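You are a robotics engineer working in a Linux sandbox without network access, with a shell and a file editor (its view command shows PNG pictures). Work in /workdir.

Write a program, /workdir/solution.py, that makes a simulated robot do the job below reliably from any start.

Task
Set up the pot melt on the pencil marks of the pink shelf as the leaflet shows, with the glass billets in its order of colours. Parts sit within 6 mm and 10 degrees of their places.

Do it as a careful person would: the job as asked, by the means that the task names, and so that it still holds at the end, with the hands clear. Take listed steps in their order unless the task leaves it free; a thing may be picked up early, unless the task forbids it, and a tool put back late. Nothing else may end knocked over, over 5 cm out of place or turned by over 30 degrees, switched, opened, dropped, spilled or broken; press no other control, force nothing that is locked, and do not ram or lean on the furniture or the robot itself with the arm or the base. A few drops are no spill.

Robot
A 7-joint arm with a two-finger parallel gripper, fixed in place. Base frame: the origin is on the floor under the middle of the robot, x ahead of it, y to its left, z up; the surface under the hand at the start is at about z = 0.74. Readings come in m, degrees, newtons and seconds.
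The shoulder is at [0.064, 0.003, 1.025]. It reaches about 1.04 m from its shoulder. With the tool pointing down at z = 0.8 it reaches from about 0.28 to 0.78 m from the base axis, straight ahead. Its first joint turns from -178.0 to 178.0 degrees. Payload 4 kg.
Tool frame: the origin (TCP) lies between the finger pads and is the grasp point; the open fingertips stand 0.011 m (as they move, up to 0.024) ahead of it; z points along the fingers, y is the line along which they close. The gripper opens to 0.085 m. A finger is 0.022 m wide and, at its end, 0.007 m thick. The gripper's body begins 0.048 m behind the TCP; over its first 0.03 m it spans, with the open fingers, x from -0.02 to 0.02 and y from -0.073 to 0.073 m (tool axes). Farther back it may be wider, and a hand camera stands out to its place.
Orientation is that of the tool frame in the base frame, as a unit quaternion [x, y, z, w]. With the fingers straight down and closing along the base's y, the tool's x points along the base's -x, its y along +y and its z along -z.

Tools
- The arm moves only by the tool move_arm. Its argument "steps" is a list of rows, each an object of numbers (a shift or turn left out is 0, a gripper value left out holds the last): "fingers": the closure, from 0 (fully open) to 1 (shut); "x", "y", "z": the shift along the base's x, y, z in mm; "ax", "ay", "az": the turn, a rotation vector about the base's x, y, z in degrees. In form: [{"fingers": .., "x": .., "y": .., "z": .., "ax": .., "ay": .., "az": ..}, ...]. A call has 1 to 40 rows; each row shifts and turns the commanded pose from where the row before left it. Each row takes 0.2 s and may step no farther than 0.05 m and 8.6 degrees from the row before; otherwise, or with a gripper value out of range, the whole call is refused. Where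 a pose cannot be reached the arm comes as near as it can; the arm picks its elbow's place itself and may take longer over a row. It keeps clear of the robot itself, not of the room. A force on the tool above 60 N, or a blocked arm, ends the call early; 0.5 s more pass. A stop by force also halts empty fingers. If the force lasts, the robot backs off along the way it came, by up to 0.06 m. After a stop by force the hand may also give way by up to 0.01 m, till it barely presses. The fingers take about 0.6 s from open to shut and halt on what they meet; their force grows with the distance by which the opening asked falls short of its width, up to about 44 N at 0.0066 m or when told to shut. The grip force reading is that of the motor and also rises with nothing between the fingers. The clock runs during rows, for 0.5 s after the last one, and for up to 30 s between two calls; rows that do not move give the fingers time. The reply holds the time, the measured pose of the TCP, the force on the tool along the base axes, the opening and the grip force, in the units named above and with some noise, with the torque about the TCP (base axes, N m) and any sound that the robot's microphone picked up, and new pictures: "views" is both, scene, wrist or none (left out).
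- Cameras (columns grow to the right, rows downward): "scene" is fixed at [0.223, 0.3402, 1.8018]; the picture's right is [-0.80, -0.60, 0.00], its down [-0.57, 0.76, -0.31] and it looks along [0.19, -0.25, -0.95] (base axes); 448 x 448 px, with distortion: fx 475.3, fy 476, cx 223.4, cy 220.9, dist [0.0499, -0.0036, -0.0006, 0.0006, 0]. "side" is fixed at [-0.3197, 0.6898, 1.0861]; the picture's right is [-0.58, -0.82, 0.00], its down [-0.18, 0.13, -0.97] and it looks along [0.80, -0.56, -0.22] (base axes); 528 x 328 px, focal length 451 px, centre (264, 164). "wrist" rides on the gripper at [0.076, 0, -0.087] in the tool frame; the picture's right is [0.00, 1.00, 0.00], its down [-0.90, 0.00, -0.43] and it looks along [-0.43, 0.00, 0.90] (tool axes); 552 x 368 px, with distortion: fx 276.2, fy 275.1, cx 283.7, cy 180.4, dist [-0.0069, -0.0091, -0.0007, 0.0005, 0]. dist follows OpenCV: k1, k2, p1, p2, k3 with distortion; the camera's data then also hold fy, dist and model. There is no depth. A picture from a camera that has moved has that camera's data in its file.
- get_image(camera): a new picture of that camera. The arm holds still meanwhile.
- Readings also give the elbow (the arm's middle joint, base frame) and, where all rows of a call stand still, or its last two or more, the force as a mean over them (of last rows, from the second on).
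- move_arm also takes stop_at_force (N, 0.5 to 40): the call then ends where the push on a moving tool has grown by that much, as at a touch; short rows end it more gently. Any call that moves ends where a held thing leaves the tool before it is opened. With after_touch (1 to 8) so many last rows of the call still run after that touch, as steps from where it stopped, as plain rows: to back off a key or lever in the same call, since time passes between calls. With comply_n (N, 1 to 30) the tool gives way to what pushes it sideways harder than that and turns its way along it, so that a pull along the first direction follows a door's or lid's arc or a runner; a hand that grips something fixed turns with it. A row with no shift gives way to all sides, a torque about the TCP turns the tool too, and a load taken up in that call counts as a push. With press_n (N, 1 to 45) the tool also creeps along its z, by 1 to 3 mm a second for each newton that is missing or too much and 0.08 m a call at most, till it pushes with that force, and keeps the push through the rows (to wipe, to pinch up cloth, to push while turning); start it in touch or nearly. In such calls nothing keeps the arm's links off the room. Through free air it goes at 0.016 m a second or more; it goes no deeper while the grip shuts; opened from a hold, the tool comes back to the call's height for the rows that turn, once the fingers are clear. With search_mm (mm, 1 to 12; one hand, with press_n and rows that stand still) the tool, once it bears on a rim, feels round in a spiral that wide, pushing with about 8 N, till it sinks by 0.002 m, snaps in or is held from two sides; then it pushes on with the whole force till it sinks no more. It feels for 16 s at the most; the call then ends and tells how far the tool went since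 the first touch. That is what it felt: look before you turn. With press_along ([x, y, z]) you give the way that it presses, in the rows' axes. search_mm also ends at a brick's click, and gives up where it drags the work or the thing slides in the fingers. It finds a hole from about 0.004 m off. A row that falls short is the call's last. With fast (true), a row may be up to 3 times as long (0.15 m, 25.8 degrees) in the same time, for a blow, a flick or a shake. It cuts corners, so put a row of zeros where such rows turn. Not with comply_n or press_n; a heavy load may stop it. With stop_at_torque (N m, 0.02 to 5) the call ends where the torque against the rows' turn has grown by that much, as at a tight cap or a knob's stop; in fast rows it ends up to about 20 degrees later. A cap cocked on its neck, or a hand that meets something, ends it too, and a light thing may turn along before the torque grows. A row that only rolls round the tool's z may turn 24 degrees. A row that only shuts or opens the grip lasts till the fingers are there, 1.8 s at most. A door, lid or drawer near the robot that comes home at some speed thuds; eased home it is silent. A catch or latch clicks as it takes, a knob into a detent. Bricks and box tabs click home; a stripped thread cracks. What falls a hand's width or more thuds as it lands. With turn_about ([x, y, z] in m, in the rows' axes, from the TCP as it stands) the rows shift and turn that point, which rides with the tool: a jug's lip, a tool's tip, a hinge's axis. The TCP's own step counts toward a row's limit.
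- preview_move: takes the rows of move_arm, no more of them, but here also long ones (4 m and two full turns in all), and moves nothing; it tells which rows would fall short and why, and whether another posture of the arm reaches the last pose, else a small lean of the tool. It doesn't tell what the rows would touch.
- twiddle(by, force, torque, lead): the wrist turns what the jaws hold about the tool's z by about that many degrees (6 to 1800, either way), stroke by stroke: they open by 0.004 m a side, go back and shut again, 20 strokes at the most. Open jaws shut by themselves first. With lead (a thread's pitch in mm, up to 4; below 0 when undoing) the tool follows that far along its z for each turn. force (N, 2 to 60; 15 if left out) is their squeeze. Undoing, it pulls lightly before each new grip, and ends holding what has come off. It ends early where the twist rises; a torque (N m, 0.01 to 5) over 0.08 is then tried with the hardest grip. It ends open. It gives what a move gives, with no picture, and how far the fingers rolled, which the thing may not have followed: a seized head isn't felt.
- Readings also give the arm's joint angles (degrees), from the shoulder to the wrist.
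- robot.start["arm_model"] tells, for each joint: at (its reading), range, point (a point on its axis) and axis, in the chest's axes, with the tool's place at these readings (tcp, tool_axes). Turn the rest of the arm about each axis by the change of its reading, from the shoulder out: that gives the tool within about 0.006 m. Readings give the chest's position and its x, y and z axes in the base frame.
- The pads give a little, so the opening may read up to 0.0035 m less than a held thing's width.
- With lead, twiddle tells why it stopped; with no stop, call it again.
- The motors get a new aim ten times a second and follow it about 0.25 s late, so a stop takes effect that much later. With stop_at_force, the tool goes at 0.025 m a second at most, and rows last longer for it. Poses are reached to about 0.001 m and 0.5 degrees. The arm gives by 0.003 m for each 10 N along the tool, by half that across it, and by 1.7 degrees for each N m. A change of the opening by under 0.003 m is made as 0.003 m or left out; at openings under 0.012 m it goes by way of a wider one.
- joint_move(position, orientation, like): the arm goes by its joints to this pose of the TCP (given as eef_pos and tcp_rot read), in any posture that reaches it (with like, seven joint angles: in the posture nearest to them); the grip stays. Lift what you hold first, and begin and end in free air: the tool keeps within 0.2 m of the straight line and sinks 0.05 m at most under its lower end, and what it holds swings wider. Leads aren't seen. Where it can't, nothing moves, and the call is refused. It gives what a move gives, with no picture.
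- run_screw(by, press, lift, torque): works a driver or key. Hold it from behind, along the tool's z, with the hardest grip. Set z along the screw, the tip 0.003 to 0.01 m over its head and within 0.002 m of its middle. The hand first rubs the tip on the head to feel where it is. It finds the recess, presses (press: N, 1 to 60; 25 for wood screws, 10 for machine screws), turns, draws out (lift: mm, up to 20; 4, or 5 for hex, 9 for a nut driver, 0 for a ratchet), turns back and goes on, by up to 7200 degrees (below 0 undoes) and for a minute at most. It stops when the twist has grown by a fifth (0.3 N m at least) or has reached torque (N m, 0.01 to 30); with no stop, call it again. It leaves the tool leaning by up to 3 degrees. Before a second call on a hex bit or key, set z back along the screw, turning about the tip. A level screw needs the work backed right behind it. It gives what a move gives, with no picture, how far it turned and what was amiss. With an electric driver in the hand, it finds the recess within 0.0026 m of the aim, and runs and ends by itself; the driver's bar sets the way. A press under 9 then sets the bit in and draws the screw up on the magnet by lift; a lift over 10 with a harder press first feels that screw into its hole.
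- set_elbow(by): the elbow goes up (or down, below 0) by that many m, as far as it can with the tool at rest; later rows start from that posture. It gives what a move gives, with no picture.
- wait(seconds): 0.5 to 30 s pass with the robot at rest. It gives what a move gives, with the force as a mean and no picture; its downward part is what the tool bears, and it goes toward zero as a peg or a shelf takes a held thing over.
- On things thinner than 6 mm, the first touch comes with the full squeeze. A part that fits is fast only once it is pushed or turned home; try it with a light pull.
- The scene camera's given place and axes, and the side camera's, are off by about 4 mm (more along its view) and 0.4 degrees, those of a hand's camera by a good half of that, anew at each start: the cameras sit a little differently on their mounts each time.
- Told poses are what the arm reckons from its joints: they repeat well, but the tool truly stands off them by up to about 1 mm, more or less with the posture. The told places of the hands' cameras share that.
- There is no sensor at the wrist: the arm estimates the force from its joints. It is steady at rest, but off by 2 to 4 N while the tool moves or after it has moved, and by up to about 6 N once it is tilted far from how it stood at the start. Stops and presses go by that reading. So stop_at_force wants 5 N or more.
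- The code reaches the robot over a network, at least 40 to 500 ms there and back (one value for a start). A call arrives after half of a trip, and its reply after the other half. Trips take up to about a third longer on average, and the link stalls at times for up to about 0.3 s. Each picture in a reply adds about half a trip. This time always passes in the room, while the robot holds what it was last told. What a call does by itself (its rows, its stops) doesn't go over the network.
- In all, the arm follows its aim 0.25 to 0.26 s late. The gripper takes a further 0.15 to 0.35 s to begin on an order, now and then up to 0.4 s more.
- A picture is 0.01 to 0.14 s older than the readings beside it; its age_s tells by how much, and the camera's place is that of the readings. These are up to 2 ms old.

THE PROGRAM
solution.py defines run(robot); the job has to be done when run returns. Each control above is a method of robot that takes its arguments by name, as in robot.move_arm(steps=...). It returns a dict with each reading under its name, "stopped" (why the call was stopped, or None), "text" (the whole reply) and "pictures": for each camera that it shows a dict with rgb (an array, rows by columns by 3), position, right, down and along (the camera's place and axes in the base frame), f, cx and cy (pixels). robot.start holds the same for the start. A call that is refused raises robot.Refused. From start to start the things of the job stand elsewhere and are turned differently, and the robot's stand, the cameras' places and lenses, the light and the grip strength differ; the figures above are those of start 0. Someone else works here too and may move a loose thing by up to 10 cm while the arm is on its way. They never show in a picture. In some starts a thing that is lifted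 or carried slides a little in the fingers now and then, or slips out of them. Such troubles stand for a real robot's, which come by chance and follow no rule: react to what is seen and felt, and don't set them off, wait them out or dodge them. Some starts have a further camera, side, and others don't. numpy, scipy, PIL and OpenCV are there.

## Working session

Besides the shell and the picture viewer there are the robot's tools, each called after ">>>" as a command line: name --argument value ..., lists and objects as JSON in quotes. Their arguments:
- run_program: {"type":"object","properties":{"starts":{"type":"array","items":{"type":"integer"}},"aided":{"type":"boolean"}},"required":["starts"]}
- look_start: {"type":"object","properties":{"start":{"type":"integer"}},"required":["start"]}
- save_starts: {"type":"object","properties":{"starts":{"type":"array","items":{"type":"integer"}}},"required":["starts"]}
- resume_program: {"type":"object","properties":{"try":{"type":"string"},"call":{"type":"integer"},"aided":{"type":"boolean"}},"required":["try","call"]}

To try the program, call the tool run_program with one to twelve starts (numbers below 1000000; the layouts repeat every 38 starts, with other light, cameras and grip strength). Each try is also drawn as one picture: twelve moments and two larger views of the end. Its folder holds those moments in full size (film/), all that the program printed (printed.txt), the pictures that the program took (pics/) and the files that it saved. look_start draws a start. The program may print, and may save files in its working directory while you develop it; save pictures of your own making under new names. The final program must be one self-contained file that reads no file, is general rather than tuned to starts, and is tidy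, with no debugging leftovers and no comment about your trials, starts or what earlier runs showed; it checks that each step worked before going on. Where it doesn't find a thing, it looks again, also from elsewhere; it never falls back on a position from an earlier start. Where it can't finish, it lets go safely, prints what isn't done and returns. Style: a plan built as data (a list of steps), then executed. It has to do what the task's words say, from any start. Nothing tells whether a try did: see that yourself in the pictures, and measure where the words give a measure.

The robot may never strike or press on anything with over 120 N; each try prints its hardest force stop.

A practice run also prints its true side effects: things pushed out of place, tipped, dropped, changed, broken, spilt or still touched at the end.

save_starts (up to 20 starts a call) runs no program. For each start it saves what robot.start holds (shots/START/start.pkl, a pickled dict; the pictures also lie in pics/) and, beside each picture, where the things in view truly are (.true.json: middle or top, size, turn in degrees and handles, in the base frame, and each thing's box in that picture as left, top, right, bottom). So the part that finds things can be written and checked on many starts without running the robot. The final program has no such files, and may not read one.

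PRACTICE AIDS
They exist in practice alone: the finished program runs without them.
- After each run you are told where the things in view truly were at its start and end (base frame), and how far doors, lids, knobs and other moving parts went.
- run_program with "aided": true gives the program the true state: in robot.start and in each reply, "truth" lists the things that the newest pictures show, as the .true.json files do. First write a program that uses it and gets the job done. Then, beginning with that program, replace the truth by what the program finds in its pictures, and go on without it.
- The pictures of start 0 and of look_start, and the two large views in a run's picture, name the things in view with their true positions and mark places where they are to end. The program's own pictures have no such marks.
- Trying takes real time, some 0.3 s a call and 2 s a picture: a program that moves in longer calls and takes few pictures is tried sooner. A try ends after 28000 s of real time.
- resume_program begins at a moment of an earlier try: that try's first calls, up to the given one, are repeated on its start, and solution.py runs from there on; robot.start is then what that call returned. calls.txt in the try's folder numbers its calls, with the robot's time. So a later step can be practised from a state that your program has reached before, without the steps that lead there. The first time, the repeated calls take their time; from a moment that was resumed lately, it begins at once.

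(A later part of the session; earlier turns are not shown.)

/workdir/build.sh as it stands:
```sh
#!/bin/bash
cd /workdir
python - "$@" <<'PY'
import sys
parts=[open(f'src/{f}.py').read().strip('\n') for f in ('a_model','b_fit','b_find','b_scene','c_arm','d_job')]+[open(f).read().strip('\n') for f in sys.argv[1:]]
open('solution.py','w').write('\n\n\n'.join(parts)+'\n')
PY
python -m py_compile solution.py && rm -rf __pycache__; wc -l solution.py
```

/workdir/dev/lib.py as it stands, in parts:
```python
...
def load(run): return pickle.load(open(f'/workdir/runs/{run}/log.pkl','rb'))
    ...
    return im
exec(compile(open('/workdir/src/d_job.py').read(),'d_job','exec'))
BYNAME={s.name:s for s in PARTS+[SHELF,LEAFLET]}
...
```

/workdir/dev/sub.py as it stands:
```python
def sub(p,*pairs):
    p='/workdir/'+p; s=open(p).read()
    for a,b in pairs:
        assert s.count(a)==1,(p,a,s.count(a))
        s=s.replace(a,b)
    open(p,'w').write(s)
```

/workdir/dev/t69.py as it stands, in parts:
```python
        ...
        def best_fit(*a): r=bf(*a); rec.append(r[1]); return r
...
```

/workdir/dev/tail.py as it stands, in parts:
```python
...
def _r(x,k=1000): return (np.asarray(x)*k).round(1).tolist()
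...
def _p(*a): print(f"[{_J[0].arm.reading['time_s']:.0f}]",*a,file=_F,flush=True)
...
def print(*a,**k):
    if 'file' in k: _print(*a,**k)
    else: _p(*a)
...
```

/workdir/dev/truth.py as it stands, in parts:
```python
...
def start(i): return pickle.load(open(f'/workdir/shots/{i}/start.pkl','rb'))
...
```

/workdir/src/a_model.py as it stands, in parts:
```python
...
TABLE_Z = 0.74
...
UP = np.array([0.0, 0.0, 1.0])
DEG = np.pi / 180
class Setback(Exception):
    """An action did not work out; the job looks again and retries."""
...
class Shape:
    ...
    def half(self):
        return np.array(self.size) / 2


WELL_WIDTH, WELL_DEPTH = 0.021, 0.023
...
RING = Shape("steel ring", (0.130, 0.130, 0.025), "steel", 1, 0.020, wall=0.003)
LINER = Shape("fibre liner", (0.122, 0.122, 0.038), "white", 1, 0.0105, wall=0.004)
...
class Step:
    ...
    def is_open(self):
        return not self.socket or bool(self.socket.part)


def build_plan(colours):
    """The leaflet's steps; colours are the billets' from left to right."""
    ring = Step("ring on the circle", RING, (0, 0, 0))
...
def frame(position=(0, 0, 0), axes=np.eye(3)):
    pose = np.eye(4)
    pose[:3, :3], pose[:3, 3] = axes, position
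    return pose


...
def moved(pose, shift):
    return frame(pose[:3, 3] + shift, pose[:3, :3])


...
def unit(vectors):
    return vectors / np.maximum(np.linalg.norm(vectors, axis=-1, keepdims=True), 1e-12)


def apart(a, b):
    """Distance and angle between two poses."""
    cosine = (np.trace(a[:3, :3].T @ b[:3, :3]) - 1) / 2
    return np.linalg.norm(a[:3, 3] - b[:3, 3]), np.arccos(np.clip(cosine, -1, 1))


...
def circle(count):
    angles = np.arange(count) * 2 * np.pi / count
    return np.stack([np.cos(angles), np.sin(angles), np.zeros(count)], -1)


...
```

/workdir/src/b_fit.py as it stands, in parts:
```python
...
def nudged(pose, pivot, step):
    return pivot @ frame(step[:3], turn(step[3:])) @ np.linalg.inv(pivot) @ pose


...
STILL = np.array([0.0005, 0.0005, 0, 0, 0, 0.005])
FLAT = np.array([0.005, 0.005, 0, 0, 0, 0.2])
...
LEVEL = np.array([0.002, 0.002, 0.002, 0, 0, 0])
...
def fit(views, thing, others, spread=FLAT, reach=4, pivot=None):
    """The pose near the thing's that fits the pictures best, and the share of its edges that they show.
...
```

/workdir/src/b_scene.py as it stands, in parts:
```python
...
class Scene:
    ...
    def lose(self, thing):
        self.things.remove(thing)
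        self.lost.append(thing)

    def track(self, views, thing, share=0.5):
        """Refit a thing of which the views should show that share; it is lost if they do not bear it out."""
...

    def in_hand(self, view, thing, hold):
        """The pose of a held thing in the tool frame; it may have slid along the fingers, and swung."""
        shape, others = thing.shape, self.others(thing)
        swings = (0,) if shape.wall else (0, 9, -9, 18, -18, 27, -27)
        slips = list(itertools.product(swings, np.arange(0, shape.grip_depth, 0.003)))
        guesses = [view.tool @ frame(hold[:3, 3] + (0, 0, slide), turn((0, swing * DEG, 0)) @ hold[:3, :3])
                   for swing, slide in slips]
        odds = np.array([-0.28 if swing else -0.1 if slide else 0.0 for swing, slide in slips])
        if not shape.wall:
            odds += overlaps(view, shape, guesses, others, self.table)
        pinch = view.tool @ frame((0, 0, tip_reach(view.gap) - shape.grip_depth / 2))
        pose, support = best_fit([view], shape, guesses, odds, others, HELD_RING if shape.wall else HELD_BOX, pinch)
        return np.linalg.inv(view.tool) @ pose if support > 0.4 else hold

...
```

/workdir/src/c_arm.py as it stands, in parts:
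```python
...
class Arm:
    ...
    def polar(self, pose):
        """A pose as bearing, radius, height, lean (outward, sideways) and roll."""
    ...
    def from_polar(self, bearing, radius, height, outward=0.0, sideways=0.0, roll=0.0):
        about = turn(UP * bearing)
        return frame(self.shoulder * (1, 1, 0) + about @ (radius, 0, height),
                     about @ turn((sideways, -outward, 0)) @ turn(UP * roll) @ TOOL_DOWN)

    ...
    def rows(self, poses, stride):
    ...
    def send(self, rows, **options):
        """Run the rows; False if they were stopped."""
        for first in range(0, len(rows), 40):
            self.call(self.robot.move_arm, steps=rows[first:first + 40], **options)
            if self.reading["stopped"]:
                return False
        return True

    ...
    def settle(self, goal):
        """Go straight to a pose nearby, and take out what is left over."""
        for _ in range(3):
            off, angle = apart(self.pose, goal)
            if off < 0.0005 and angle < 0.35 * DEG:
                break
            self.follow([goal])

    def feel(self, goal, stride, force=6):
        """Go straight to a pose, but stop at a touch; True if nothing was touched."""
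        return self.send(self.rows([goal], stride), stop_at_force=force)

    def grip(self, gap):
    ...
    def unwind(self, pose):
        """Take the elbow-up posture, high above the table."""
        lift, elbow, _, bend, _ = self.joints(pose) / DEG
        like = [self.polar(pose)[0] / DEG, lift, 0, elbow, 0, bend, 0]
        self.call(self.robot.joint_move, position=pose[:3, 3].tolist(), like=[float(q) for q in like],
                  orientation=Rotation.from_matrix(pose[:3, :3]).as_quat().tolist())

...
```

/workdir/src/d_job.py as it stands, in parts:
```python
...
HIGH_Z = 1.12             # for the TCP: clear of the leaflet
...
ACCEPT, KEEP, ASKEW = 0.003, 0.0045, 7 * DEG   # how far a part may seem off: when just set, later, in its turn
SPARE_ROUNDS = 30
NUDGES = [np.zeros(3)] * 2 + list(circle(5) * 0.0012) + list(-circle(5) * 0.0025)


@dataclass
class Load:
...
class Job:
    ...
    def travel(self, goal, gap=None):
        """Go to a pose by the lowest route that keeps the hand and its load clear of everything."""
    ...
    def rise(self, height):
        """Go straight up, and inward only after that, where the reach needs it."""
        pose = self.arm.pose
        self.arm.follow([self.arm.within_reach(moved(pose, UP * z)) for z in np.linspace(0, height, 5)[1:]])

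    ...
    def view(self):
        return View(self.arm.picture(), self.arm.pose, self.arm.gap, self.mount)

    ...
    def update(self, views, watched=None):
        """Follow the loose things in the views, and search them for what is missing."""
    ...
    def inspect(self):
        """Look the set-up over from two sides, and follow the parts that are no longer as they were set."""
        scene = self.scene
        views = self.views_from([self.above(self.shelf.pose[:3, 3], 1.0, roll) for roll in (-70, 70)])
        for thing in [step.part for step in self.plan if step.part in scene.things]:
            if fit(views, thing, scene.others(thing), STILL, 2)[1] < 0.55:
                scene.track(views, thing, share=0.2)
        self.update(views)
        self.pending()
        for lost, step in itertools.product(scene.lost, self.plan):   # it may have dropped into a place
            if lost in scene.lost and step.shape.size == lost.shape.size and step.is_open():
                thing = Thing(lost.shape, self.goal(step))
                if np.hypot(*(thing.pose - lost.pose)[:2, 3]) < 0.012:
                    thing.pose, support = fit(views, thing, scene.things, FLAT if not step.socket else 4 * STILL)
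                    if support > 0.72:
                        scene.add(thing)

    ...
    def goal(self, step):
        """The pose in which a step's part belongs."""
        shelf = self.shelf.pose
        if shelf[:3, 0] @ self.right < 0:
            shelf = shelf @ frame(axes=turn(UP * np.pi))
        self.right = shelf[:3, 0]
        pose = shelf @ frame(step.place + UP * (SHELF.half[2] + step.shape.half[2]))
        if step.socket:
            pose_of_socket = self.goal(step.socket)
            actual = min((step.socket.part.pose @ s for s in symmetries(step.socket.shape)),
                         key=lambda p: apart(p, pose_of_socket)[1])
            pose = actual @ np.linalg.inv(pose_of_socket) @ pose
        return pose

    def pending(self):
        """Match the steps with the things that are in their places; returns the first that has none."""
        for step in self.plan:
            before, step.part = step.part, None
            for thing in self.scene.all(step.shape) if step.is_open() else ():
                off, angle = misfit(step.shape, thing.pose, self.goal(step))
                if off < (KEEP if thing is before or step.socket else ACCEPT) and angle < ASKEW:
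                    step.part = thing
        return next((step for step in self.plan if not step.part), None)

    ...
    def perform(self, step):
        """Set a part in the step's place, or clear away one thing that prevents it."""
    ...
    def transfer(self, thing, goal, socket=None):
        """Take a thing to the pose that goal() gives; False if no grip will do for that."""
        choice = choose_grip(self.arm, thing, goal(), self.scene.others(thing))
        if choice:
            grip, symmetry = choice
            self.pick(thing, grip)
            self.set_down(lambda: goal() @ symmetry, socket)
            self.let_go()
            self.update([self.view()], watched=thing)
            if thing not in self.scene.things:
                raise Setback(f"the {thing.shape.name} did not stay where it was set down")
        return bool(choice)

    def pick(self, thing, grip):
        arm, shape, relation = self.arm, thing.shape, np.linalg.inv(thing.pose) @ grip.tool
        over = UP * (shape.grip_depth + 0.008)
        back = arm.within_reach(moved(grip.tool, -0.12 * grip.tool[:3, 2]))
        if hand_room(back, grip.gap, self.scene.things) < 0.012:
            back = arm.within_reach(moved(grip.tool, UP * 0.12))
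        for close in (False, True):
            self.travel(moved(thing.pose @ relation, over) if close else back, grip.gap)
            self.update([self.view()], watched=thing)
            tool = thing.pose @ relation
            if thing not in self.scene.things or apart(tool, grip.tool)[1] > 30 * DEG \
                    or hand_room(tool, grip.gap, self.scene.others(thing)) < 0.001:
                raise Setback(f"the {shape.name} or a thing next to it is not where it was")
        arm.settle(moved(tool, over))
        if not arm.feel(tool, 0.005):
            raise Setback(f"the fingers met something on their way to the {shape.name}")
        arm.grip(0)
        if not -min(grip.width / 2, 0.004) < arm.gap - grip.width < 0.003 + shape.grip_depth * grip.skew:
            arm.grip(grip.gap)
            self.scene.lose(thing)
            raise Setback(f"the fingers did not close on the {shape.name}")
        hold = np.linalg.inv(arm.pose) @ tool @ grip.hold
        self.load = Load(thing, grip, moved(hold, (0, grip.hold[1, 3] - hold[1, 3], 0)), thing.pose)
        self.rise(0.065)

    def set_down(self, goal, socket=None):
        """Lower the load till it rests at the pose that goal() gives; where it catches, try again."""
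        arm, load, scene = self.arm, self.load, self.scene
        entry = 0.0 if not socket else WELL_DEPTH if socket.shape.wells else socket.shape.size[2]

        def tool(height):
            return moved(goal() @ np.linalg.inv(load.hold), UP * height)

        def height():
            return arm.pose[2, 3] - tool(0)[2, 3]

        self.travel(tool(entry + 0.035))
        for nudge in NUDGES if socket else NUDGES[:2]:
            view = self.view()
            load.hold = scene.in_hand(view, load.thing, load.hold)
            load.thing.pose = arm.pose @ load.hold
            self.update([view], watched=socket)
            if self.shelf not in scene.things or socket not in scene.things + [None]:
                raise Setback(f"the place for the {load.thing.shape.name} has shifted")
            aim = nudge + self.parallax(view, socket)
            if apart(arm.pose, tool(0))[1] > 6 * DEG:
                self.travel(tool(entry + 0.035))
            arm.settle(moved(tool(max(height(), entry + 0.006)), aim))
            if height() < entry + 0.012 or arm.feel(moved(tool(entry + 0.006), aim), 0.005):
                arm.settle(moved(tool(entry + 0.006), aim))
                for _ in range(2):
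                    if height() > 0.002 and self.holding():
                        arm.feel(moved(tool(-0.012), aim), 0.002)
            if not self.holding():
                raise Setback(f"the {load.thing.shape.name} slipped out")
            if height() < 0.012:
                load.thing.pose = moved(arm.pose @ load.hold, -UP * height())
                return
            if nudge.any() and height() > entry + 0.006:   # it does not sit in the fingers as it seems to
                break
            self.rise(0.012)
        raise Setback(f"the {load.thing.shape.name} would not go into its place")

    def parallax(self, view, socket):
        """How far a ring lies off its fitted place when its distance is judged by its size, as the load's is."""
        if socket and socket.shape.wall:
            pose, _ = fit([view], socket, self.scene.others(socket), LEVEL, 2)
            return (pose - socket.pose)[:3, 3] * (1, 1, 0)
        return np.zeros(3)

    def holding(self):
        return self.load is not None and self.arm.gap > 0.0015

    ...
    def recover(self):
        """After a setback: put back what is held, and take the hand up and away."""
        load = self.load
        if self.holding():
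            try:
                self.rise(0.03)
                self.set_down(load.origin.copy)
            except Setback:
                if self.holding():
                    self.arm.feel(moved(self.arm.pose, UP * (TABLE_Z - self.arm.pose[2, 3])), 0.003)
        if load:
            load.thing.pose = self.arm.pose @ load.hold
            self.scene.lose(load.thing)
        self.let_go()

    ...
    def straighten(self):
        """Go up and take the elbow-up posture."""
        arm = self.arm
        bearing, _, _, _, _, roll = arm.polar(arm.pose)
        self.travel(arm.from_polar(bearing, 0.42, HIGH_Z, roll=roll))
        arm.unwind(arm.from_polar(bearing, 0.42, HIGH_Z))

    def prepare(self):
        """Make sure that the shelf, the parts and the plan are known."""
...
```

```bash
cd /workdir/dev; cat > /tmp/e1.py <<'EOF'
from sub import sub
sub('src/b_scene.py',
('''    def in_hand(self, view, thing, hold):''',
'''    def recheck(self, views, thing):
        """Follow a part that has been set down only if the views clearly show it elsewhere."""
        others = self.others(thing)
        still = fit(views, thing, others, STILL, 2)[1]
        if still < 0.8:
            guesses = [moved(thing.pose, shift) for shift in circle(6) * 0.0045]
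            pose, support = best_fit(views, thing.shape, guesses, np.zeros(6), others)
            if support > max(still + 0.15, 0.75):
                thing.pose = pose
            elif still < 0.7 and thing.shape is LINER:   # caught on the ring's rim, it still half fits
                self.lose(thing)
            elif still < 0.55:
                self.track(views, thing, share=0.2)

    def in_hand(self, view, thing, hold):'''))
sub('src/c_arm.py',
('''    def feel(self, goal, stride, force=6):
        """Go straight to a pose, but stop at a touch; True if nothing was touched."""
        return self.send(self.rows([goal], stride), stop_at_force=force)
''','''    def feel(self, poses, stride, force=6):
        """Go through the poses, but stop at a touch; True if nothing was touched."""
        return self.send(self.rows(poses, stride), stop_at_force=force)
'''))
sub('src/d_job.py',
('''NUDGES = [np.zeros(3)] * 2 + list(circle(5) * 0.0012) + list(-circle(5) * 0.0025)
''','''NUDGES = [np.zeros(3)] * 2 + list(circle(5) * 0.0012) + list(-circle(5) * 0.0025)
HOOK_TILT = 7 * DEG       # of the liner as it enters the ring
HOOK_PATH = [(-0.004, 0.006), (-0.003, -0.005), (0.001, -0.010), (0.001, -0.019)]   # its low edge: out, above the rim
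'''),
('''            if fit(views, thing, scene.others(thing), STILL, 2)[1] < 0.55:
                scene.track(views, thing, share=0.2)
''','''            scene.recheck(views, thing)
'''),
('''        if step.socket:
            pose_of_socket''','''        if step.in_well():   # it goes with the crucible
            pose_of_socket'''),
('''(KEEP if thing is before or step.socket else ACCEPT)''','''(KEEP if thing is before or step.in_well() else ACCEPT)'''),
('''FLAT if not step.socket else 4 * STILL''','''4 * STILL if step.in_well() else FLAT'''),
('''            self.update([self.view()], watched=thing)
            if thing not in self.scene.things:
                raise Setback(f"the {thing.shape.name} did not''','''            views = [self.view()]
            self.update(views, watched=thing)
            if thing in self.scene.things:
                self.scene.recheck(views, thing)
            if thing not in self.scene.things:
                raise Setback(f"the {thing.shape.name} did not'''),
('''        if not arm.feel(tool, 0.005):''','''        if not arm.feel([tool], 0.005):'''),
('''            aim = nudge + self.parallax(view, socket)
            if apart(arm.pose, tool(0))[1] > 6 * DEG:
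                self.travel(tool(entry + 0.035))
            arm.settle(moved(tool(max(height(), entry + 0.006)), aim))
            if height() < entry + 0.012 or arm.feel(moved(tool(entry + 0.006), aim), 0.005):
                arm.settle(moved(tool(entry + 0.006), aim))
                for _ in range(2):
                    if height() > 0.002 and self.holding():
                        arm.feel(moved(tool(-0.012), aim), 0.002)
''','''            if apart(arm.pose, tool(0))[1] > 6 * DEG:
                self.travel(tool(entry + 0.035))
            if into_ring:
                seat, ready = tool(-0.012), self.hook_in(goal(), socket, view, nudge)
            else:
                seat, ready = moved(tool(-0.012), nudge), self.line_up(moved(tool(entry + 0.006), nudge))
            for _ in range(2):
                if ready and height() > 0.002 and self.holding():
                    arm.feel([seat], 0.002)
'''),
('''        entry = 0.0 if not socket else WELL_DEPTH if socket.shape.wells else socket.shape.size[2]
''','''        into_ring = socket is not None and socket.shape is RING
        entry = RING.size[2] if into_ring else WELL_DEPTH if socket else 0.0
'''),
('''            if nudge.any() and height() > entry + 0.006:   # it does not sit in the fingers as it seems to
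                break
            self.rise(0.012)
''','''            if nudge.any() and height() > entry + 0.006:   # it does not sit in the fingers as it seems to
                break
            self.rise(entry + 0.035 - height() if into_ring else 0.012)
'''),
('''    def parallax(self, view, socket):
        """How far a ring lies off its fitted place when its distance is judged by its size, as the load's is."""
        if socket and socket.shape.wall:
            pose, _ = fit([view], socket, self.scene.others(socket), LEVEL, 2)
            return (pose - socket.pose)[:3, 3] * (1, 1, 0)
        return np.zeros(3)
''','''    def line_up(self, pose):
        """Come straight down to a pose and take exact aim there; False if something is in the way."""
        arm = self.arm
        spare = max(arm.pose[2, 3] - pose[2, 3], 0)
        arm.settle(moved(pose, UP * spare))
        clear = spare < 0.006 or arm.feel([pose], 0.005)
        if clear:
            arm.settle(pose)
        return clear

    def hook_in(self, goal, ring, view, nudge):
        """Dip the liner's near edge into the ring and draw it against the wall, so that the far edge
        clears the rim; then level it over its goal, which centres the ring too. False if it caught."""
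        relation = np.linalg.inv(self.load.hold)
        outward = unit((goal @ relation - goal)[:3, 3] * (1, 1, 0))
        edge = frame(goal[:3, 3] + outward * LINER.half[0] - UP * LINER.half[2])
        tilted = nudged(goal, edge, np.r_[0, 0, RING.size[2], np.cross(UP, outward) * HOOK_TILT]) @ relation
        seen, _ = fit([view], ring, self.scene.others(ring), LEVEL, 2)   # at the distance that its size gives
        aim = (seen - goal)[:3, 3] * (1, 1, 0) + nudge
        path = [moved(tilted, aim + outward * out + UP * up) for out, up in HOOK_PATH]
        seated = self.line_up(path[0]) and self.arm.feel(path[1:] + [moved(goal @ relation, UP * 0.004)], 0.002, 9)
        if seated:
            ring.pose = moved(ring.pose, (goal - ring.pose)[:3, 3] * (1, 1, 0))
        return seated
'''),
('''self.arm.feel(moved(self.arm.pose, UP * (TABLE_Z - self.arm.pose[2, 3])), 0.003)''','''self.arm.feel([moved(self.arm.pose, UP * (TABLE_Z - self.arm.pose[2, 3]))], 0.003)'''),
('''        """Go up and take the elbow-up posture."""
        arm = self.arm
        bearing, _, _, _, _, roll = arm.polar(arm.pose)
        self.travel(arm.from_polar(bearing, 0.42, HIGH_Z, roll=roll))
        arm.unwind(arm.from_polar(bearing, 0.42, HIGH_Z))
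''','''        """Go up in front of the robot, where the joints are free, and take the elbow-up posture."""
        arm = self.arm
        bearing, _, _, _, _, roll = arm.polar(arm.pose)
        for bearing in (np.clip(bearing, -45 * DEG, 45 * DEG), 0.0):
            self.travel(arm.from_polar(bearing, 0.42, HIGH_Z, roll=roll))
            with contextlib.suppress(Setback):
                return arm.unwind(arm.from_polar(bearing, 0.42, HIGH_Z))
'''))
sub('src/a_model.py',
('''        return not self.socket or bool(self.socket.part)
''','''        return not self.socket or bool(self.socket.part)

    def in_well(self):
        return bool(self.socket and self.socket.shape.wells)
'''))
EOF
PYTHONPATH=. python /tmp/e1.py; cd ..; python - <<'EOF'
import pickle,glob,numpy as np,json
B=[]
for k in range(38):
    s=pickle.load(open(f'/workdir/shots/{k}/start.pkl','rb')); p=s['eef_pos']
    t=[x for f in glob.glob(f'/workdir/shots/{k}/pics/*.true.json') for x in (lambda j: j if isinstance(j,list) else j.get('things',[]))(json.load(open(f))) if 'melt shelf' in x['name']]
    c=t[0].get('centre',t[0].get('middle')) if t else [np.nan]*2
    B.append((round(np.degrees(np.arctan2(p[1],p[0]-0.064))),np.round(np.degrees(np.arctan2(c[1],c[0]-0.064)))))
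print([(a,float(b)) for a,b in B])
EOF
```

```text
[(1, 14.0), (18, 56.0), (83, 44.0), (49, 69.0), (36, 52.0), (-4, 59.0), (-18, 9.0), (25, 17.0), (55, 43.0), (63, 45.0), (16, 4.0), (0, 53.0), (63, 43.0), (29, 57.0), (65, 41.0), (39, 35.0), (77, 43.0), (72, 39.0), (24, 1.0), (10, 52.0), (-31, 18.0), (36, 52.0), (25, -1.0), (-5, -1.0), (74, 41.0), (-45, -14.0), (-31, 1.0), (45, 41.0), (-8, 58.0), (1, 44.0), (-15, 15.0), (-18, 38.0), (77, 55.0), (-12, 13.0), (-56, -13.0), (60, 55.0), (22, 51.0), (-20, 0.0)]
```

```bash
cd /workdir/dev; cat > /tmp/e2.py <<'EOF'
from sub import sub
sub('src/d_job.py',
('''        """Go up in front of the robot, where the joints are free, and take the elbow-up posture."""
        arm = self.arm
        bearing, _, _, _, _, roll = arm.polar(arm.pose)
        for bearing in (np.clip(bearing, -45 * DEG, 45 * DEG), 0.0):
''','''        """Go up and take the elbow-up posture; where the robot refuses that, farther to the front."""
        arm = self.arm
        start, _, _, _, _, roll = arm.polar(arm.pose)
        for bearing in (start, start / 2, 0.0):
'''))
EOF
PYTHONPATH=. python /tmp/e2.py; cd ..; cat > dev/liner_test.py <<'EOF'
# liner trial: only ring and liner, with deliberate aiming errors; liner is taken out and put in again several times
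_hook=Job.hook_in; _E=[None]
def _hk(j,goal,ring,view,nudge):
    e=_E[0] if _E[0] is not None else np.zeros(3); _E[0]=None
    r=_hook(j,goal,ring,view,nudge+e); _p('   hook err',_r(e),'->',r,j.arm.reading['contact_force'],j.arm.reading['stopped']); return r
Job.hook_in=_hk
def _exec(j):
    j.straighten(); j.prepare(); j.perform(j.pending()); rng=np.random.default_rng(int(j.shelf.pose[0,3]*1e6)); a0=rng.uniform(0,6.3)
    for k,m in enumerate((0,0.002,0.002,0.002,0.003,0.003,0.003)):
        a=a0+k*2.1; _E[0]=m*np.array([np.cos(a),np.sin(a),0])
        try:
            j.pending(); j.perform(j.plan[1]); j.pending()
            T={t['name']:t for t in _T[0]}; c=np.array(T['marked melt shelf']['centre'])
            _p('TRIAL',m,'ring',_r(np.array(T['steel melt ring']['centre'])-c),'liner',_r(np.array(T['fibre liner']['centre'])-c),T['fibre liner']['tilt'],[bool(s.part) for s in j.plan[:2]])
            j.plan[1].part=None
        except Setback as s:
            _p('TRIAL',m,'Setback',s); j.recover(); j.straighten(); j.inspect(); j.prepare()
        j.pending=lambda: None
    return []
Job.execute=_exec
EOF
sed -i 's/j.pending(); j.perform(j.plan\[1\]); j.pending()/Job.pending(j); j.plan[1].part=None; j.perform(j.plan[1]); Job.pending(j)/; /j.pending=lambda/d' dev/liner_test.py; ./build.sh dev/tail.py dev/liner_test.py
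```

```text
1695 solution.py
```

>>> run_program --starts '[198,201,190,202]' --aided true

```text
start 198: the program ran to its end; ended at 773 s after 358 calls; force stops 0; side effects: none; picture: runs/028_start198/film.png
truly, at the start (base frame, m): marked melt shelf middle [0.472, 0.38, 0.747], turned 125.0 degrees; steel melt ring middle [0.123, 0.52, 0.752], turned -123.0 degrees; fibre liner middle [0.521, 0.082, 0.759], turned 53.0 degrees; square shelf prop middle [0.172, 0.663, 0.765], turned 135.0 degrees; square shelf prop middle [0.235, 0.701, 0.765], turned 124.0 degrees; square shelf prop middle [0.755, 0.068, 0.765], turned 49.0 degrees; square shelf prop middle [0.597, 0.205, 0.765], turned -108.0 degrees; bridge bar middle [0.022, 0.72, 0.746], turned 161.0 degrees; bridge bar middle [0.276, 0.645, 0.746], turned 124.0 degrees; four-well crucible middle [0.723, 0.318, 0.755], turned -144.0 degrees; teal glass billet middle [0.645, 0.013, 0.764], turned 83.0 degrees; white glass billet middle [0.637, 0.138, 0.764], turned -55.0 degrees; red glass billet middle [0.787, 0.14, 0.764], turned 98.0 degrees; yellow glass billet middle [0.322, 0.274, 0.764], turned -77.0 degrees
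truly, at the end (base frame, m): marked melt shelf middle [0.472, 0.38, 0.747], turned 125.0 degrees; steel melt ring middle [0.474, 0.375, 0.766], turned -158.0 degrees; fibre liner middle [0.521, 0.078, 0.759], turned 39.0 degrees; square shelf prop middle [0.172, 0.663, 0.765], turned 135.0 degrees; square shelf prop middle [0.235, 0.701, 0.765], turned 124.0 degrees; square shelf prop middle [0.755, 0.068, 0.765], turned 49.0 degrees; square shelf prop middle [0.597, 0.205, 0.765], turned -108.0 degrees; bridge bar middle [0.022, 0.72, 0.746], turned 161.0 degrees; bridge bar middle [0.276, 0.645, 0.746], turned 124.0 degrees; four-well crucible middle [0.723, 0.318, 0.755], turned -144.0 degrees; teal glass billet middle [0.645, 0.013, 0.764], turned 83.0 degrees; white glass billet middle [0.637, 0.138, 0.764], turned -55.0 degrees; red glass billet middle [0.787, 0.14, 0.764], turned 98.0 degrees; yellow glass billet middle [0.322, 0.274, 0.764], turned -77.0 degrees; pot melt leaflet middle [0.615, 0.648, 0.873], turned -34.0 degrees
RESULT undone []

start 201: the program ran to its end; ended at 581 s after 291 calls; force stops 0; side effects: none; picture: runs/028_start201/film.png
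truly, at the start (base frame, m): marked melt shelf middle [0.346, 0.377, 0.747], turned -45.0 degrees; steel melt ring middle [0.124, 0.478, 0.752], turned 147.0 degrees; fibre liner middle [0.438, 0.191, 0.759], turned -45.0 degrees; square shelf prop middle [0.264, 0.668, 0.765], turned -145.0 degrees; square shelf prop middle [0.028, 0.628, 0.765], turned 116.0 degrees; square shelf prop middle [0.551, 0.302, 0.765], turned -153.0 degrees; square shelf prop middle [0.572, 0.15, 0.765], turned 169.0 degrees; bridge bar middle [0.114, 0.791, 0.746], turned -10.0 degrees; bridge bar middle [0.233, 0.602, 0.746], turned -129.0 degrees; four-well crucible middle [0.613, 0.325, 0.755], turned -40.0 degrees; teal glass billet middle [0.526, 0.124, 0.764], turned -114.0 degrees; white glass billet middle [0.445, 0.064, 0.764], turned 21.0 degrees; red glass billet middle [0.311, 0.162, 0.764], turned -86.0 degrees; yellow glass billet middle [0.228, 0.23, 0.764], turned 86.0 degrees; pot melt leaflet middle [0.557, 0.612, 0.873], turned -52.0 degrees
truly, at the end (base frame, m): marked melt shelf middle [0.346, 0.377, 0.747], turned -45.0 degrees; steel melt ring middle [0.346, 0.379, 0.766], turned 104.0 degrees; fibre liner middle [0.334, 0.379, 0.799], turned 83.0 degrees; square shelf prop middle [0.264, 0.668, 0.765], turned -145.0 degrees; square shelf prop middle [0.028, 0.628, 0.765], turned 116.0 degrees; square shelf prop middle [0.551, 0.302, 0.765], turned -153.0 degrees; square shelf prop middle [0.572, 0.15, 0.765], turned 169.0 degrees; bridge bar middle [0.114, 0.791, 0.746], turned -10.0 degrees; bridge bar middle [0.233, 0.602, 0.746], turned -129.0 degrees; four-well crucible middle [0.613, 0.325, 0.755], turned -40.0 degrees; teal glass billet middle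 [0.526, 0.124, 0.764], turned -114.0 degrees; white glass billet middle [0.445, 0.064, 0.764], turned 21.0 degrees; red glass billet middle [0.311, 0.162, 0.764], turned -86.0 degrees; yellow glass billet middle [0.228, 0.23, 0.764], turned 86.0 degrees; pot melt leaflet middle [0.557, 0.612, 0.873], turned -52.0 degrees
RESULT undone []

start 190: the program ran to its end; ended at 410 s after 214 calls; force stops 0; side effects: none; picture: runs/028_start190/film.png
truly, at the start (base frame, m): marked melt shelf middle [0.465, 0.1, 0.747], turned -90.0 degrees; steel melt ring middle [0.387, 0.371, 0.752], turned -89.0 degrees; fibre liner middle [0.349, -0.159, 0.759], turned -24.0 degrees; square shelf prop middle [0.266, 0.209, 0.765], turned -136.0 degrees; square shelf prop middle [0.373, 0.274, 0.765], turned -2.0 degrees; square shelf prop middle [0.293, 0.048, 0.765], turned -175.0 degrees; square shelf prop middle [0.619, -0.101, 0.765], turned -108.0 degrees; bridge bar middle [0.633, 0.295, 0.746], turned -66.0 degrees; bridge bar middle [0.472, 0.485, 0.746], turned -93.0 degrees; four-well crucible middle [0.524, -0.108, 0.755], turned -93.0 degrees; teal glass billet middle [0.631, 0.078, 0.764], turned -19.0 degrees; white glass billet middle [0.313, -0.016, 0.764], turned 132.0 degrees; red glass billet middle [0.569, -0.303, 0.764], turned 98.0 degrees; yellow glass billet middle [0.617, 0.155, 0.764], turned -174.0 degrees; pot melt leaflet middle [0.774, 0.013, 0.873], turned -87.0 degrees
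truly, at the end (base frame, m): marked melt shelf middle [0.465, 0.1, 0.747], turned -90.0 degrees; steel melt ring middle [0.466, 0.1, 0.766], turned -160.0 degrees; fibre liner middle [0.465, 0.099, 0.773], turned -32.0 degrees; square shelf prop middle [0.266, 0.209, 0.765], turned -136.0 degrees; square shelf prop middle [0.373, 0.274, 0.765], turned -2.0 degrees; square shelf prop middle [0.293, 0.048, 0.765], turned -175.0 degrees; square shelf prop middle [0.619, -0.101, 0.765], turned -108.0 degrees; bridge bar middle [0.633, 0.295, 0.746], turned -66.0 degrees; bridge bar middle [0.472, 0.485, 0.746], turned -93.0 degrees; four-well crucible middle [0.524, -0.108, 0.755], turned -93.0 degrees; teal glass billet middle [0.631, 0.078, 0.764], turned -19.0 degrees; white glass billet middle [0.313, -0.016, 0.764], turned 132.0 degrees; red glass billet middle [0.569, -0.303, 0.764], turned 98.0 degrees; yellow glass billet middle [0.617, 0.155, 0.764], turned -174.0 degrees; pot melt leaflet middle [0.774, 0.013, 0.873], turned -87.0 degrees
RESULT undone []

start 202: the program ran to its end; ended at 341 s after 202 calls; force stops 0; side effects: none; picture: runs/028_start202/film.png
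truly, at the start (base frame, m): marked melt shelf middle [0.411, 0.324, 0.747], turned -46.0 degrees; steel melt ring middle [0.145, 0.434, 0.752], turned -22.0 degrees; fibre liner middle [0.464, 0.057, 0.759], turned -58.0 degrees; square shelf prop middle [0.201, 0.3, 0.765], turned 29.0 degrees; square shelf prop middle [0.189, 0.616, 0.765], turned -139.0 degrees; square shelf prop middle [0.628, 0.066, 0.765], turned 147.0 degrees; square shelf prop middle [0.648, 0.272, 0.765], turned -61.0 degrees; bridge bar middle [0.155, 0.705, 0.746], turned -37.0 degrees; bridge bar middle [0.28, 0.542, 0.746], turned 6.0 degrees; four-well crucible middle [0.659, 0.147, 0.755], turned 152.0 degrees; teal glass billet middle [0.593, 0.241, 0.764], turned 173.0 degrees; white glass billet middle [0.504, 0.216, 0.764], turned -130.0 degrees; red glass billet middle [0.602, -0.06, 0.764], turned -21.0 degrees; yellow glass billet middle [0.751, 0.291, 0.764], turned 89.0 degrees
truly, at the end (base frame, m): marked melt shelf middle [0.411, 0.324, 0.747], turned -46.0 degrees; steel melt ring middle [0.41, 0.325, 0.766], turned -70.0 degrees; fibre liner middle [0.41, 0.324, 0.773], turned -10.0 degrees; square shelf prop middle [0.201, 0.3, 0.765], turned 29.0 degrees; square shelf prop middle [0.189, 0.616, 0.765], turned -139.0 degrees; square shelf prop middle [0.628, 0.066, 0.765], turned 147.0 degrees; square shelf prop middle [0.648, 0.272, 0.765], turned -61.0 degrees; bridge bar middle [0.155, 0.705, 0.746], turned -37.0 degrees; bridge bar middle [0.28, 0.542, 0.746], turned 6.0 degrees; four-well crucible middle [0.659, 0.147, 0.755], turned 152.0 degrees; teal glass billet middle [0.593, 0.241, 0.764], turned 173.0 degrees; white glass billet middle [0.504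, 0.216, 0.764], turned -130.0 degrees; red glass billet middle [0.602, -0.06, 0.764], turned -21.0 degrees; yellow glass billet middle [0.751, 0.291, 0.764], turned 89.0 degrees; pot melt leaflet middle [0.625, 0.553, 0.873], turned -39.0 degrees
RESULT undone []
```

```bash
cd /workdir; for s in 198 201 190 202; do echo == $s; grep -E 'hook|TRIAL|LOST|Setback|found \[|pick fib' runs/028_start$s/dev.txt | cut -c1-200; done
```

```text
== 198
[96] pick fibre liner cost 0.0 gap 0.022 lean [0.0, 0.0, 81.0] pic 14
[124]    hook err [0.0, -0.0, 0.0] -> True [0.4, -2.3, -1.0] None
[129] TRIAL 0 ring [-1.0, -1.0, 19.0] liner [-1.0, 0.0, 26.0] 0 [True, True]
[129] pick fibre liner cost 0.0 gap 0.022 lean [0.0, 0.0, -3.0] pic 18
[159]    hook err [1.7, 1.1, 0.0] -> True [1.1, -0.6, 0.7] None
[164] TRIAL 0.002 ring [-1.0, -1.0, 19.0] liner [0.0, -1.0, 26.0] 0 [True, True]
[164] pick fibre liner cost 0.0 gap 0.022 lean [0.0, 0.0, -21.0] pic 22
[190]    hook err [-1.8, 0.9, 0.0] -> True [1.8, -0.7, -1.7] None
[194] TRIAL 0.002 ring [-2.0, 0.0, 19.0] liner [-2.0, 0.0, 26.0] 0 [True, True]
[194] pick fibre liner cost 0.0 gap 0.022 lean [0.0, -0.0, 26.0] pic 26
[218]    hook err [0.2, -2.0, 0.0] -> False [-0.1, -0.9, -0.5] stopped in row 11: the force on the tool changed by as much as was asked; the commanded pose now lies on the row's line, as far along as 
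[233]    hook err [0.0, 0.0, 0.0] -> False [-1.2, -1.8, -0.1] stopped in row 16: the force on the tool changed by as much as was asked; the commanded pose now lies on the row's line, as far along as t
[236]   LOST fibre liner [466.9, 377.4, 781.3] pic 30 recheck err [-3.1, 1.4, -7.7] tilt 15
[236] TRIAL 0.002 Setback the fibre liner did not stay where it was set down
[329] pick fibre liner cost 0.0 gap 0.022 lean [13.0, -0.0, -90.0] pic 52
[375] TRIAL 0.003 Setback the move was stopped: stopped in row 5: the held thing left the tool; the commanded pose is now the measured one
[375]   LOST fibre liner [469.1, 374.4, 854.1] pic 53 recover err [-0.9, -1.6, 65.1] tilt 15
[470] pick fibre liner cost 0.0 gap 0.022 lean [-1.0, -2.0, -16.0] pic 75
[526]    hook err [-2.7, 1.3, 0.0] -> False [-0.3, 0.3, 1.7] stopped in row 11: the force on the tool changed by as much as was asked; the commanded pose now lies on the row's line, as far along as th
[527]   LOST steel ring [471.1, 374.8, 766.6] pic 78 track err [-2.9, -0.2, 0.6] tilt 0
[527] TRIAL 0.003 Setback the place for the fibre liner has shifted
[543]   LOST fibre liner [480.2, 378.1, 793.7] pic 79 recover err [-3.8, -2.9, -46.3] tilt 25
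[695] pick fibre liner cost 0.0 gap 0.022 lean [17.0, 7.0, -66.0] pic 107
[754]   LOST fibre liner [521.7, 81.8, 759.0] pic 110 track err [0.7, 3.8, -0.0] tilt 0
[754]   found [('fibre liner', 'err [-0.4, -0.9, 0.0] tilt 0')] missing [] pic 110
[754] TRIAL 0.003 Setback the fibre liner did not stay where it was set down
== 201
[108] pick fibre liner cost 0.0 gap 0.022 lean [0.0, 0.0, -69.0] pic 14
[114]   LOST fibre liner [438.2, 192.5, 759.0] pic 15 track err [-54.8, -29.5, 0.0] tilt 0
[114] TRIAL 0 Setback the fibre liner or a thing next to it is not where it was
[140]   found [('fibre liner', 'err [0.2, 0.9, 0.0] tilt 0')] missing [] pic 19
[140] pick fibre liner cost 0.0 gap 0.022 lean [0.0, 0.0, 79.0] pic 20
[166]    hook err [-1.1, -1.7, 0.0] -> True [-0.5, 0.4, 1.5] None
[171] TRIAL 0.002 ring [-2.0, -2.0, 19.0] liner [-1.0, -1.0, 26.0] 0 [True, True]
[171] pick fibre liner cost 0.0 gap 0.022 lean [0.0, 0.0, -85.0] pic 24
[202]    hook err [2.0, -0.1, 0.0] -> False [-0.2, -0.3, -1.3] stopped in row 7: the force on the tool changed by as much as was asked; the commanded pose now lies on the row's line, as far along as t
[217]    hook err [0.0, 0.0, 0.0] -> True [1.0, 0.3, -0.5] None
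[222] TRIAL 0.002 ring [1.0, 0.0, 19.0] liner [0.0, 0.0, 26.0] 0 [True, True]
[222] pick fibre liner cost 0.0 gap 0.022 lean [-0.0, -0.0, -88.0] pic 29
[255]    hook err [-1.0, 1.8, 0.0] -> True [1.4, 1.6, -1.6] None
[260] TRIAL 0.002 ring [1.0, 0.0, 19.0] liner [0.0, 0.0, 26.0] 0 [True, True]
[260] pick fibre liner cost 0.0 gap 0.022 lean [-0.0, -0.0, -84.0] pic 33
[293]    hook err [-1.5, -2.6, 0.0] -> True [1.9, 0.8, 3.1] None
[299]   LOST fibre liner [346.1, 377.8, 773.3] pic 36 track err [1.1, 2.8, -12.7] tilt 13
[299] TRIAL 0.003 Setback the fibre liner did not stay where it was set down
[392] pick fibre liner cost 0.0 gap 0.022 lean [-12.0, 5.0, 67.0] pic 58
[446]    hook err [3.0, -0.0, 0.0] -> False [0.2, 1.7, -0.8] stopped in row 8: the force on the tool changed by as much as was asked; the commanded pose now lies on the row's line, as far along as the
[462]    hook err [0.0, 0.0, 0.0] -> True [0.2, 1.5, -0.3] None
[467] TRIAL 0.003 ring [0.0, 2.0, 19.0] liner [0.0, 1.0, 26.0] 0 [True, True]
[467] pick fibre liner cost 0.0 gap 0.022 lean [-0.0, 0.0, 28.0] pic 63
[484] TRIAL 0.003 Setback the move was stopped: stopped in row 5: the held thing left the tool; the commanded pose is now the measured one
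[484]   LOST fibre liner [346.4, 377.5, 838.2] pic 64 recover err [0.4, -0.5, 65.2] tilt 0
== 190
[124] pick fibre liner cost 0.0 gap 0.022 lean [0.0, 0.0, -65.0] pic 14
[160]    hook err [0.0, 0.0, 0.0] -> True [1.8, 0.0, -1.9] None
[165] TRIAL 0 ring [1.0, 1.0, 19.0] liner [0.0, 1.0, 26.0] 0 [True, True]
[165] pick fibre liner cost 0.0 gap 0.022 lean [-0.0, -0.0, -57.0] pic 18
[196]    hook err [-2.0, -0.4, 0.0] -> True [0.0, 0.4, -1.6] None
[201] TRIAL 0.002 ring [1.0, 0.0, 19.0] liner [1.0, 0.0, 26.0] 0 [True, True]
[201] pick fibre liner cost 0.0 gap 0.022 lean [-0.0, 0.0, 56.0] pic 22
[233]    hook err [1.3, -1.5, 0.0] -> False [-1.8, 2.6, 2.7] stopped in row 13: the force on the tool changed by as much as was asked; the commanded pose now lies on the row's line, as far along as th
[252]    hook err [0.0, 0.0, 0.0] -> True [2.2, 1.1, 0.0] None
[257] TRIAL 0.002 ring [0.0, 0.0, 19.0] liner [0.0, -1.0, 26.0] 0 [True, True]
[257] pick fibre liner cost 0.0 gap 0.022 lean [-0.0, -0.0, -72.0] pic 27
[293]    hook err [0.6, 1.9, 0.0] -> True [0.3, 5.0, -1.7] None
[298] TRIAL 0.002 ring [2.0, 0.0, 19.0] liner [1.0, -1.0, 26.0] 0 [True, True]
[298] pick fibre liner cost 0.0 gap 0.022 lean [0.0, -0.0, 84.0] pic 31
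[328]    hook err [-2.9, -0.6, 0.0] -> True [3.4, 3.3, 0.8] None
[333] TRIAL 0.003 ring [-2.0, -2.0, 19.0] liner [-1.0, -2.0, 26.0] 0 [True, True]
[333] pick fibre liner cost 0.0 gap 0.022 lean [-0.0, -0.0, -63.0] pic 35
[372]    hook err [2.0, -2.2, 0.0] -> True [1.0, 1.6, -2.0] None
[377] TRIAL 0.003 ring [2.0, -1.0, 19.0] liner [1.0, -1.0, 26.0] 0 [True, True]
[377] pick fibre liner cost 0.0 gap 0.022 lean [0.0, -0.0, 79.0] pic 39
[405]    hook err [0.9, 2.9, 0.0] -> True [1.7, 2.6, -1.4] None
[410] TRIAL 0.003 ring [1.0, 0.0, 19.0] liner [0.0, -1.0, 26.0] 0 [True, True]
== 202
[108] pick fibre liner cost 0.0 gap 0.022 lean [0.0, 0.0, -84.0] pic 15
[146]    hook err [-0.0, 0.0, 0.0] -> True [1.9, -0.9, -1.0] None
[151] TRIAL 0 ring [-1.0, 0.0, 19.0] liner [-1.0, 0.0, 26.0] 0 [True, True]
[151] pick fibre liner cost 0.0 gap 0.022 lean [0.0, -0.0, 40.0] pic 19
[178]    hook err [-1.2, -1.6, 0.0] -> True [0.2, -1.0, 0.5] None
[182] TRIAL 0.002 ring [-1.0, 0.0, 19.0] liner [0.0, 0.0, 26.0] 0 [True, True]
[182] pick fibre liner cost 0.0 gap 0.022 lean [-0.0, -0.0, 91.0] pic 23
[216]    hook err [2.0, -0.2, 0.0] -> True [1.1, -0.6, 0.0] None
[220] TRIAL 0.002 ring [0.0, 1.0, 19.0] liner [0.0, 0.0, 26.0] 0 [True, True]
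[220] pick fibre liner cost 0.0 gap 0.022 lean [0.0, 0.0, -66.0] pic 27
[245]    hook err [-0.8, 1.8, 0.0] -> True [0.4, 0.3, 0.2] None
[250] TRIAL 0.002 ring [0.0, 0.0, 19.0] liner [1.0, 0.0, 26.0] 0 [True, True]
[250] pick fibre liner cost 0.0 gap 0.022 lean [-0.0, 0.0, -96.0] pic 31
[275]    hook err [-1.7, -2.5, 0.0] -> True [0.0, 1.0, -0.2] None
[279] TRIAL 0.003 ring [0.0, 0.0, 19.0] liner [1.0, 0.0, 26.0] 0 [True, True]
[279] pick fibre liner cost 0.0 gap 0.022 lean [-0.0, 0.0, -98.0] pic 35
[304]    hook err [3.0, -0.2, 0.0] -> True [0.7, -0.3, -0.1] None
[308] TRIAL 0.003 ring [1.0, 0.0, 19.0] liner [0.0, 0.0, 26.0] 0 [True, True]
[308] pick fibre liner cost 0.0 gap 0.022 lean [-0.0, 0.0, -90.0] pic 39
[336]    hook err [-1.3, 2.7, 0.0] -> True [0.2, 0.4, -1.5] None
[340] TRIAL 0.003 ring [-1.0, 1.0, 19.0] liner [-1.0, 0.0, 26.0] 0 [True, True]
```

```bash
cd /workdir; grep -E 'inhand|hook|down' runs/028_start198/dev.txt | cut -c1-130; echo;  grep -E 'inhand|hook|down' runs/028_start201/dev.txt | cut -c1-130; echo;  grep -E 'inhand|hook|down' runs/028_start190/dev.txt | cut -c1-130
```

```text
[82]    inhand [-0.9, -0.2, 0.3] [-0.2, -0.2, -0.5] err [-0.8, 0.2, -0.3] tilt 0 pic 12
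[92]    down [0.6, -0.3, 0.1] [-0.6, -0.6, -2.3] stop
[112]    inhand [-0.0, 0.6, -0.3] [0.3, 0.0, -0.0] err [-0.5, 0.4, -0.1] tilt 0 pic 16
[124]    hook err [0.0, -0.0, 0.0] -> True [0.4, -2.3, -1.0] None
[126]    down [-0.2, 0.5, 0.4] [0.5, -1.0, -0.1] stop
[146]    inhand [-0.6, -0.6, 3.5] [0.1, -0.0, 0.4] err [-1.1, 0.2, 1.3] tilt 0 pic 20
[159]    hook err [1.7, 1.1, 0.0] -> True [1.1, -0.6, 0.7] None
[161]    down [-0.1, -0.3, 0.5] [1.3, -0.5, 0.6] stop
[179]    inhand [-0.5, 0.1, -0.5] [0.4, -0.1, -0.3] err [-0.0, -0.4, 0.3] tilt 0 pic 24
[190]    hook err [-1.8, 0.9, 0.0] -> True [1.8, -0.7, -1.7] None
[192]    down [-0.3, 0.2, 1.2] [1.0, -1.0, -1.0] stop
[210]    inhand [0.2, -0.4, -0.6] [-0.1, -0.2, -0.2] err [-1.0, 0.4, 1.3] tilt 0 pic 28
[218]    hook err [0.2, -2.0, 0.0] -> False [-0.1, -0.9, -0.5] stopped in row 11: the force on the tool changed by as much as was 
[219]    inhand [-0.7, -0.2, -0.3] [-0.6, -2.4, 0.1] err [-0.9, 0.1, 1.0] tilt 9 pic 29
[233]    hook err [0.0, 0.0, 0.0] -> False [-1.2, -1.8, -0.1] stopped in row 16: the force on the tool changed by as much as was a
[233]    down [-2.2, -1.9, 19.5] [-1.2, -1.8, -0.1] stop
[236] TRIAL 0.002 Setback the fibre liner did not stay where it was set down
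[517]    inhand [0.0, 0.0, 0.0] [0.0, -0.0, -0.0] err [-7.7, 5.0, -2.4] tilt 3 pic 77
[526]    hook err [-2.7, 1.3, 0.0] -> False [-0.3, 0.3, 1.7] stopped in row 11: the force on the tool changed by as much as was as
[527]    inhand [0.0, 0.0, 0.0] [0.0, -0.0, -0.0] err [-7.1, 5.0, -3.3] tilt 10 pic 78
[532]    inhand [0.0, 0.0, 0.0] [0.0, -0.0, -0.0] err [-5.7, -2.8, -6.5] tilt 25 pic 79
[543]    down [1.2, -0.5, -4.5] [0.3, 0.2, 0.0] stop
[744]    inhand [0.0, 0.0, 0.0] [-0.0, -0.0, -0.0] err [0.3, 3.8, -2.8] tilt 2 pic 109
[751]    down [0.3, -0.2, -0.2] [0.5, -1.4, -1.2] stop
[754] TRIAL 0.003 Setback the fibre liner did not stay where it was set down

[96]    inhand [-1.6, -0.5, 0.1] [-0.3, 0.1, -0.9] err [-1.0, 0.8, 0.2] tilt 0 pic 12
[104]    down [-0.1, 0.3, 1.0] [-0.3, 0.4, -2.2] stop
[154]    inhand [0.1, -0.4, -0.1] [0.2, 0.2, 0.0] err [-1.2, 0.2, 0.7] tilt 0 pic 22
[166]    hook err [-1.1, -1.7, 0.0] -> True [-0.5, 0.4, 1.5] None
[168]    down [-1.0, -0.6, 1.6] [-0.1, -0.8, 0.0] stop
[191]    inhand [-0.2, -0.8, -0.3] [0.2, 0.6, -0.2] err [-0.9, 0.3, 0.5] tilt 0 pic 26
[202]    hook err [2.0, -0.1, 0.0] -> False [-0.2, -0.3, -1.3] stopped in row 7: the force on the tool changed by as much as was a
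[204]    inhand [0.1, 0.2, -0.6] [0.5, -0.3, 0.1] err [-0.4, 1.0, 1.0] tilt 7 pic 27
[217]    hook err [0.0, 0.0, 0.0] -> True [1.0, 0.3, -0.5] None
[219]    down [-0.1, 1.3, 0.0] [0.7, 1.2, -0.3] stop
[243]    inhand [-0.2, -0.5, 0.3] [0.3, 0.2, -0.1] err [-0.4, 0.5, 0.8] tilt 0 pic 31
[255]    hook err [-1.0, 1.8, 0.0] -> True [1.4, 1.6, -1.6] None
[257]    down [0.4, -0.3, 0.1] [-0.1, 0.7, -1.3] stop
[281]    inhand [0.6, -0.8, -0.1] [0.4, -0.0, 0.3] err [-0.5, 0.5, 0.7] tilt 0 pic 35
[293]    hook err [-1.5, -2.6, 0.0] -> True [1.9, 0.8, 3.1] None
[296]    down [0.8, 0.1, 6.6] [0.4, -0.3, 1.6] stop
[299] TRIAL 0.003 Setback the fibre liner did not stay where it was set down
[438]    inhand [0.8, 0.2, -0.3] [-0.9, -0.3, -0.5] err [-0.5, 0.1, 1.5] tilt 0 pic 60
[446]    hook err [3.0, -0.0, 0.0] -> False [0.2, 1.7, -0.8] stopped in row 8: the force on the tool changed by as much as was ask
[448]    inhand [0.0, -0.4, -0.1] [-0.0, -0.1, -0.1] err [-0.5, 0.2, 1.0] tilt 7 pic 61
[462]    hook err [0.0, 0.0, 0.0] -> True [0.2, 1.5, -0.3] None
[464]    down [0.8, 0.7, 0.8] [-0.3, 0.1, -0.1] stop

[108]    inhand [0.1, 0.6, 1.1] [-0.3, -0.2, 0.0] err [-1.5, -2.2, -0.2] tilt 1 pic 12
[120]    down [-0.1, 0.7, -0.0] [-0.3, -0.3, -2.1] stop
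[146]    inhand [0.5, -0.2, -1.7] [-0.4, -0.2, -0.3] err [-1.4, -3.1, 1.0] tilt 0 pic 16
[160]    hook err [0.0, 0.0, 0.0] -> True [1.8, 0.0, -1.9] None
[161]    down [-0.1, 0.3, 1.0] [0.5, 0.7, 0.1] stop
[182]    inhand [-0.4, 0.4, -1.6] [-0.0, 0.1, 0.2] err [-1.5, -3.3, 1.0] tilt 0 pic 20
[196]    hook err [-2.0, -0.4, 0.0] -> True [0.0, 0.4, -1.6] None
[198]    down [0.3, -0.2, 1.2] [-0.6, 0.2, 1.1] stop
[219]    inhand [1.4, 0.5, -0.5] [0.6, -0.3, 0.9] err [-0.3, -1.8, 0.9] tilt 0 pic 24
[233]    hook err [1.3, -1.5, 0.0] -> False [-1.8, 2.6, 2.7] stopped in row 13: the force on the tool changed by as much as was as
[235]    inhand [-1.2, 0.1, -1.7] [0.9, -3.5, -0.2] err [0.2, -1.6, 0.3] tilt 8 pic 25
[252]    hook err [0.0, 0.0, 0.0] -> True [2.2, 1.1, 0.0] None
[253]    down [0.7, -0.1, 0.5] [0.0, 3.1, 0.9] stop
[278]    inhand [0.5, 0.7, -0.4] [0.5, 0.1, 0.3] err [-0.3, -1.3, 0.9] tilt 0 pic 29
[293]    hook err [0.6, 1.9, 0.0] -> True [0.3, 5.0, -1.7] None
[295]    down [0.4, 0.4, -0.4] [0.2, 1.6, 0.0] stop
[314]    inhand [-0.3, 0.2, -0.8] [0.4, 0.0, -0.2] err [-1.0, -1.8, 0.5] tilt 0 pic 33
[328]    hook err [-2.9, -0.6, 0.0] -> True [3.4, 3.3, 0.8] None
[329]    down [-0.6, -0.4, 0.7] [0.8, 1.7, 0.1] stop
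[357]    inhand [-0.0, 0.8, -1.0] [0.2, 0.1, -0.1] err [-0.6, -1.9, 1.2] tilt 0 pic 37
[372]    hook err [2.0, -2.2, 0.0] -> True [1.0, 1.6, -2.0] None
[374]    down [0.8, 0.0, 0.3] [1.8, 0.5, 1.5] stop
[393]    inhand [1.1, 0.8, -0.5] [0.7, -0.3, 0.7] err [-0.4, -2.0, 0.5] tilt 0 pic 41
[405]    hook err [0.9, 2.9, 0.0] -> True [1.7, 2.6, -1.4] None
[406]    down [0.3, 0.3, -0.2] [1.0, 2.6, -0.6] stop
```

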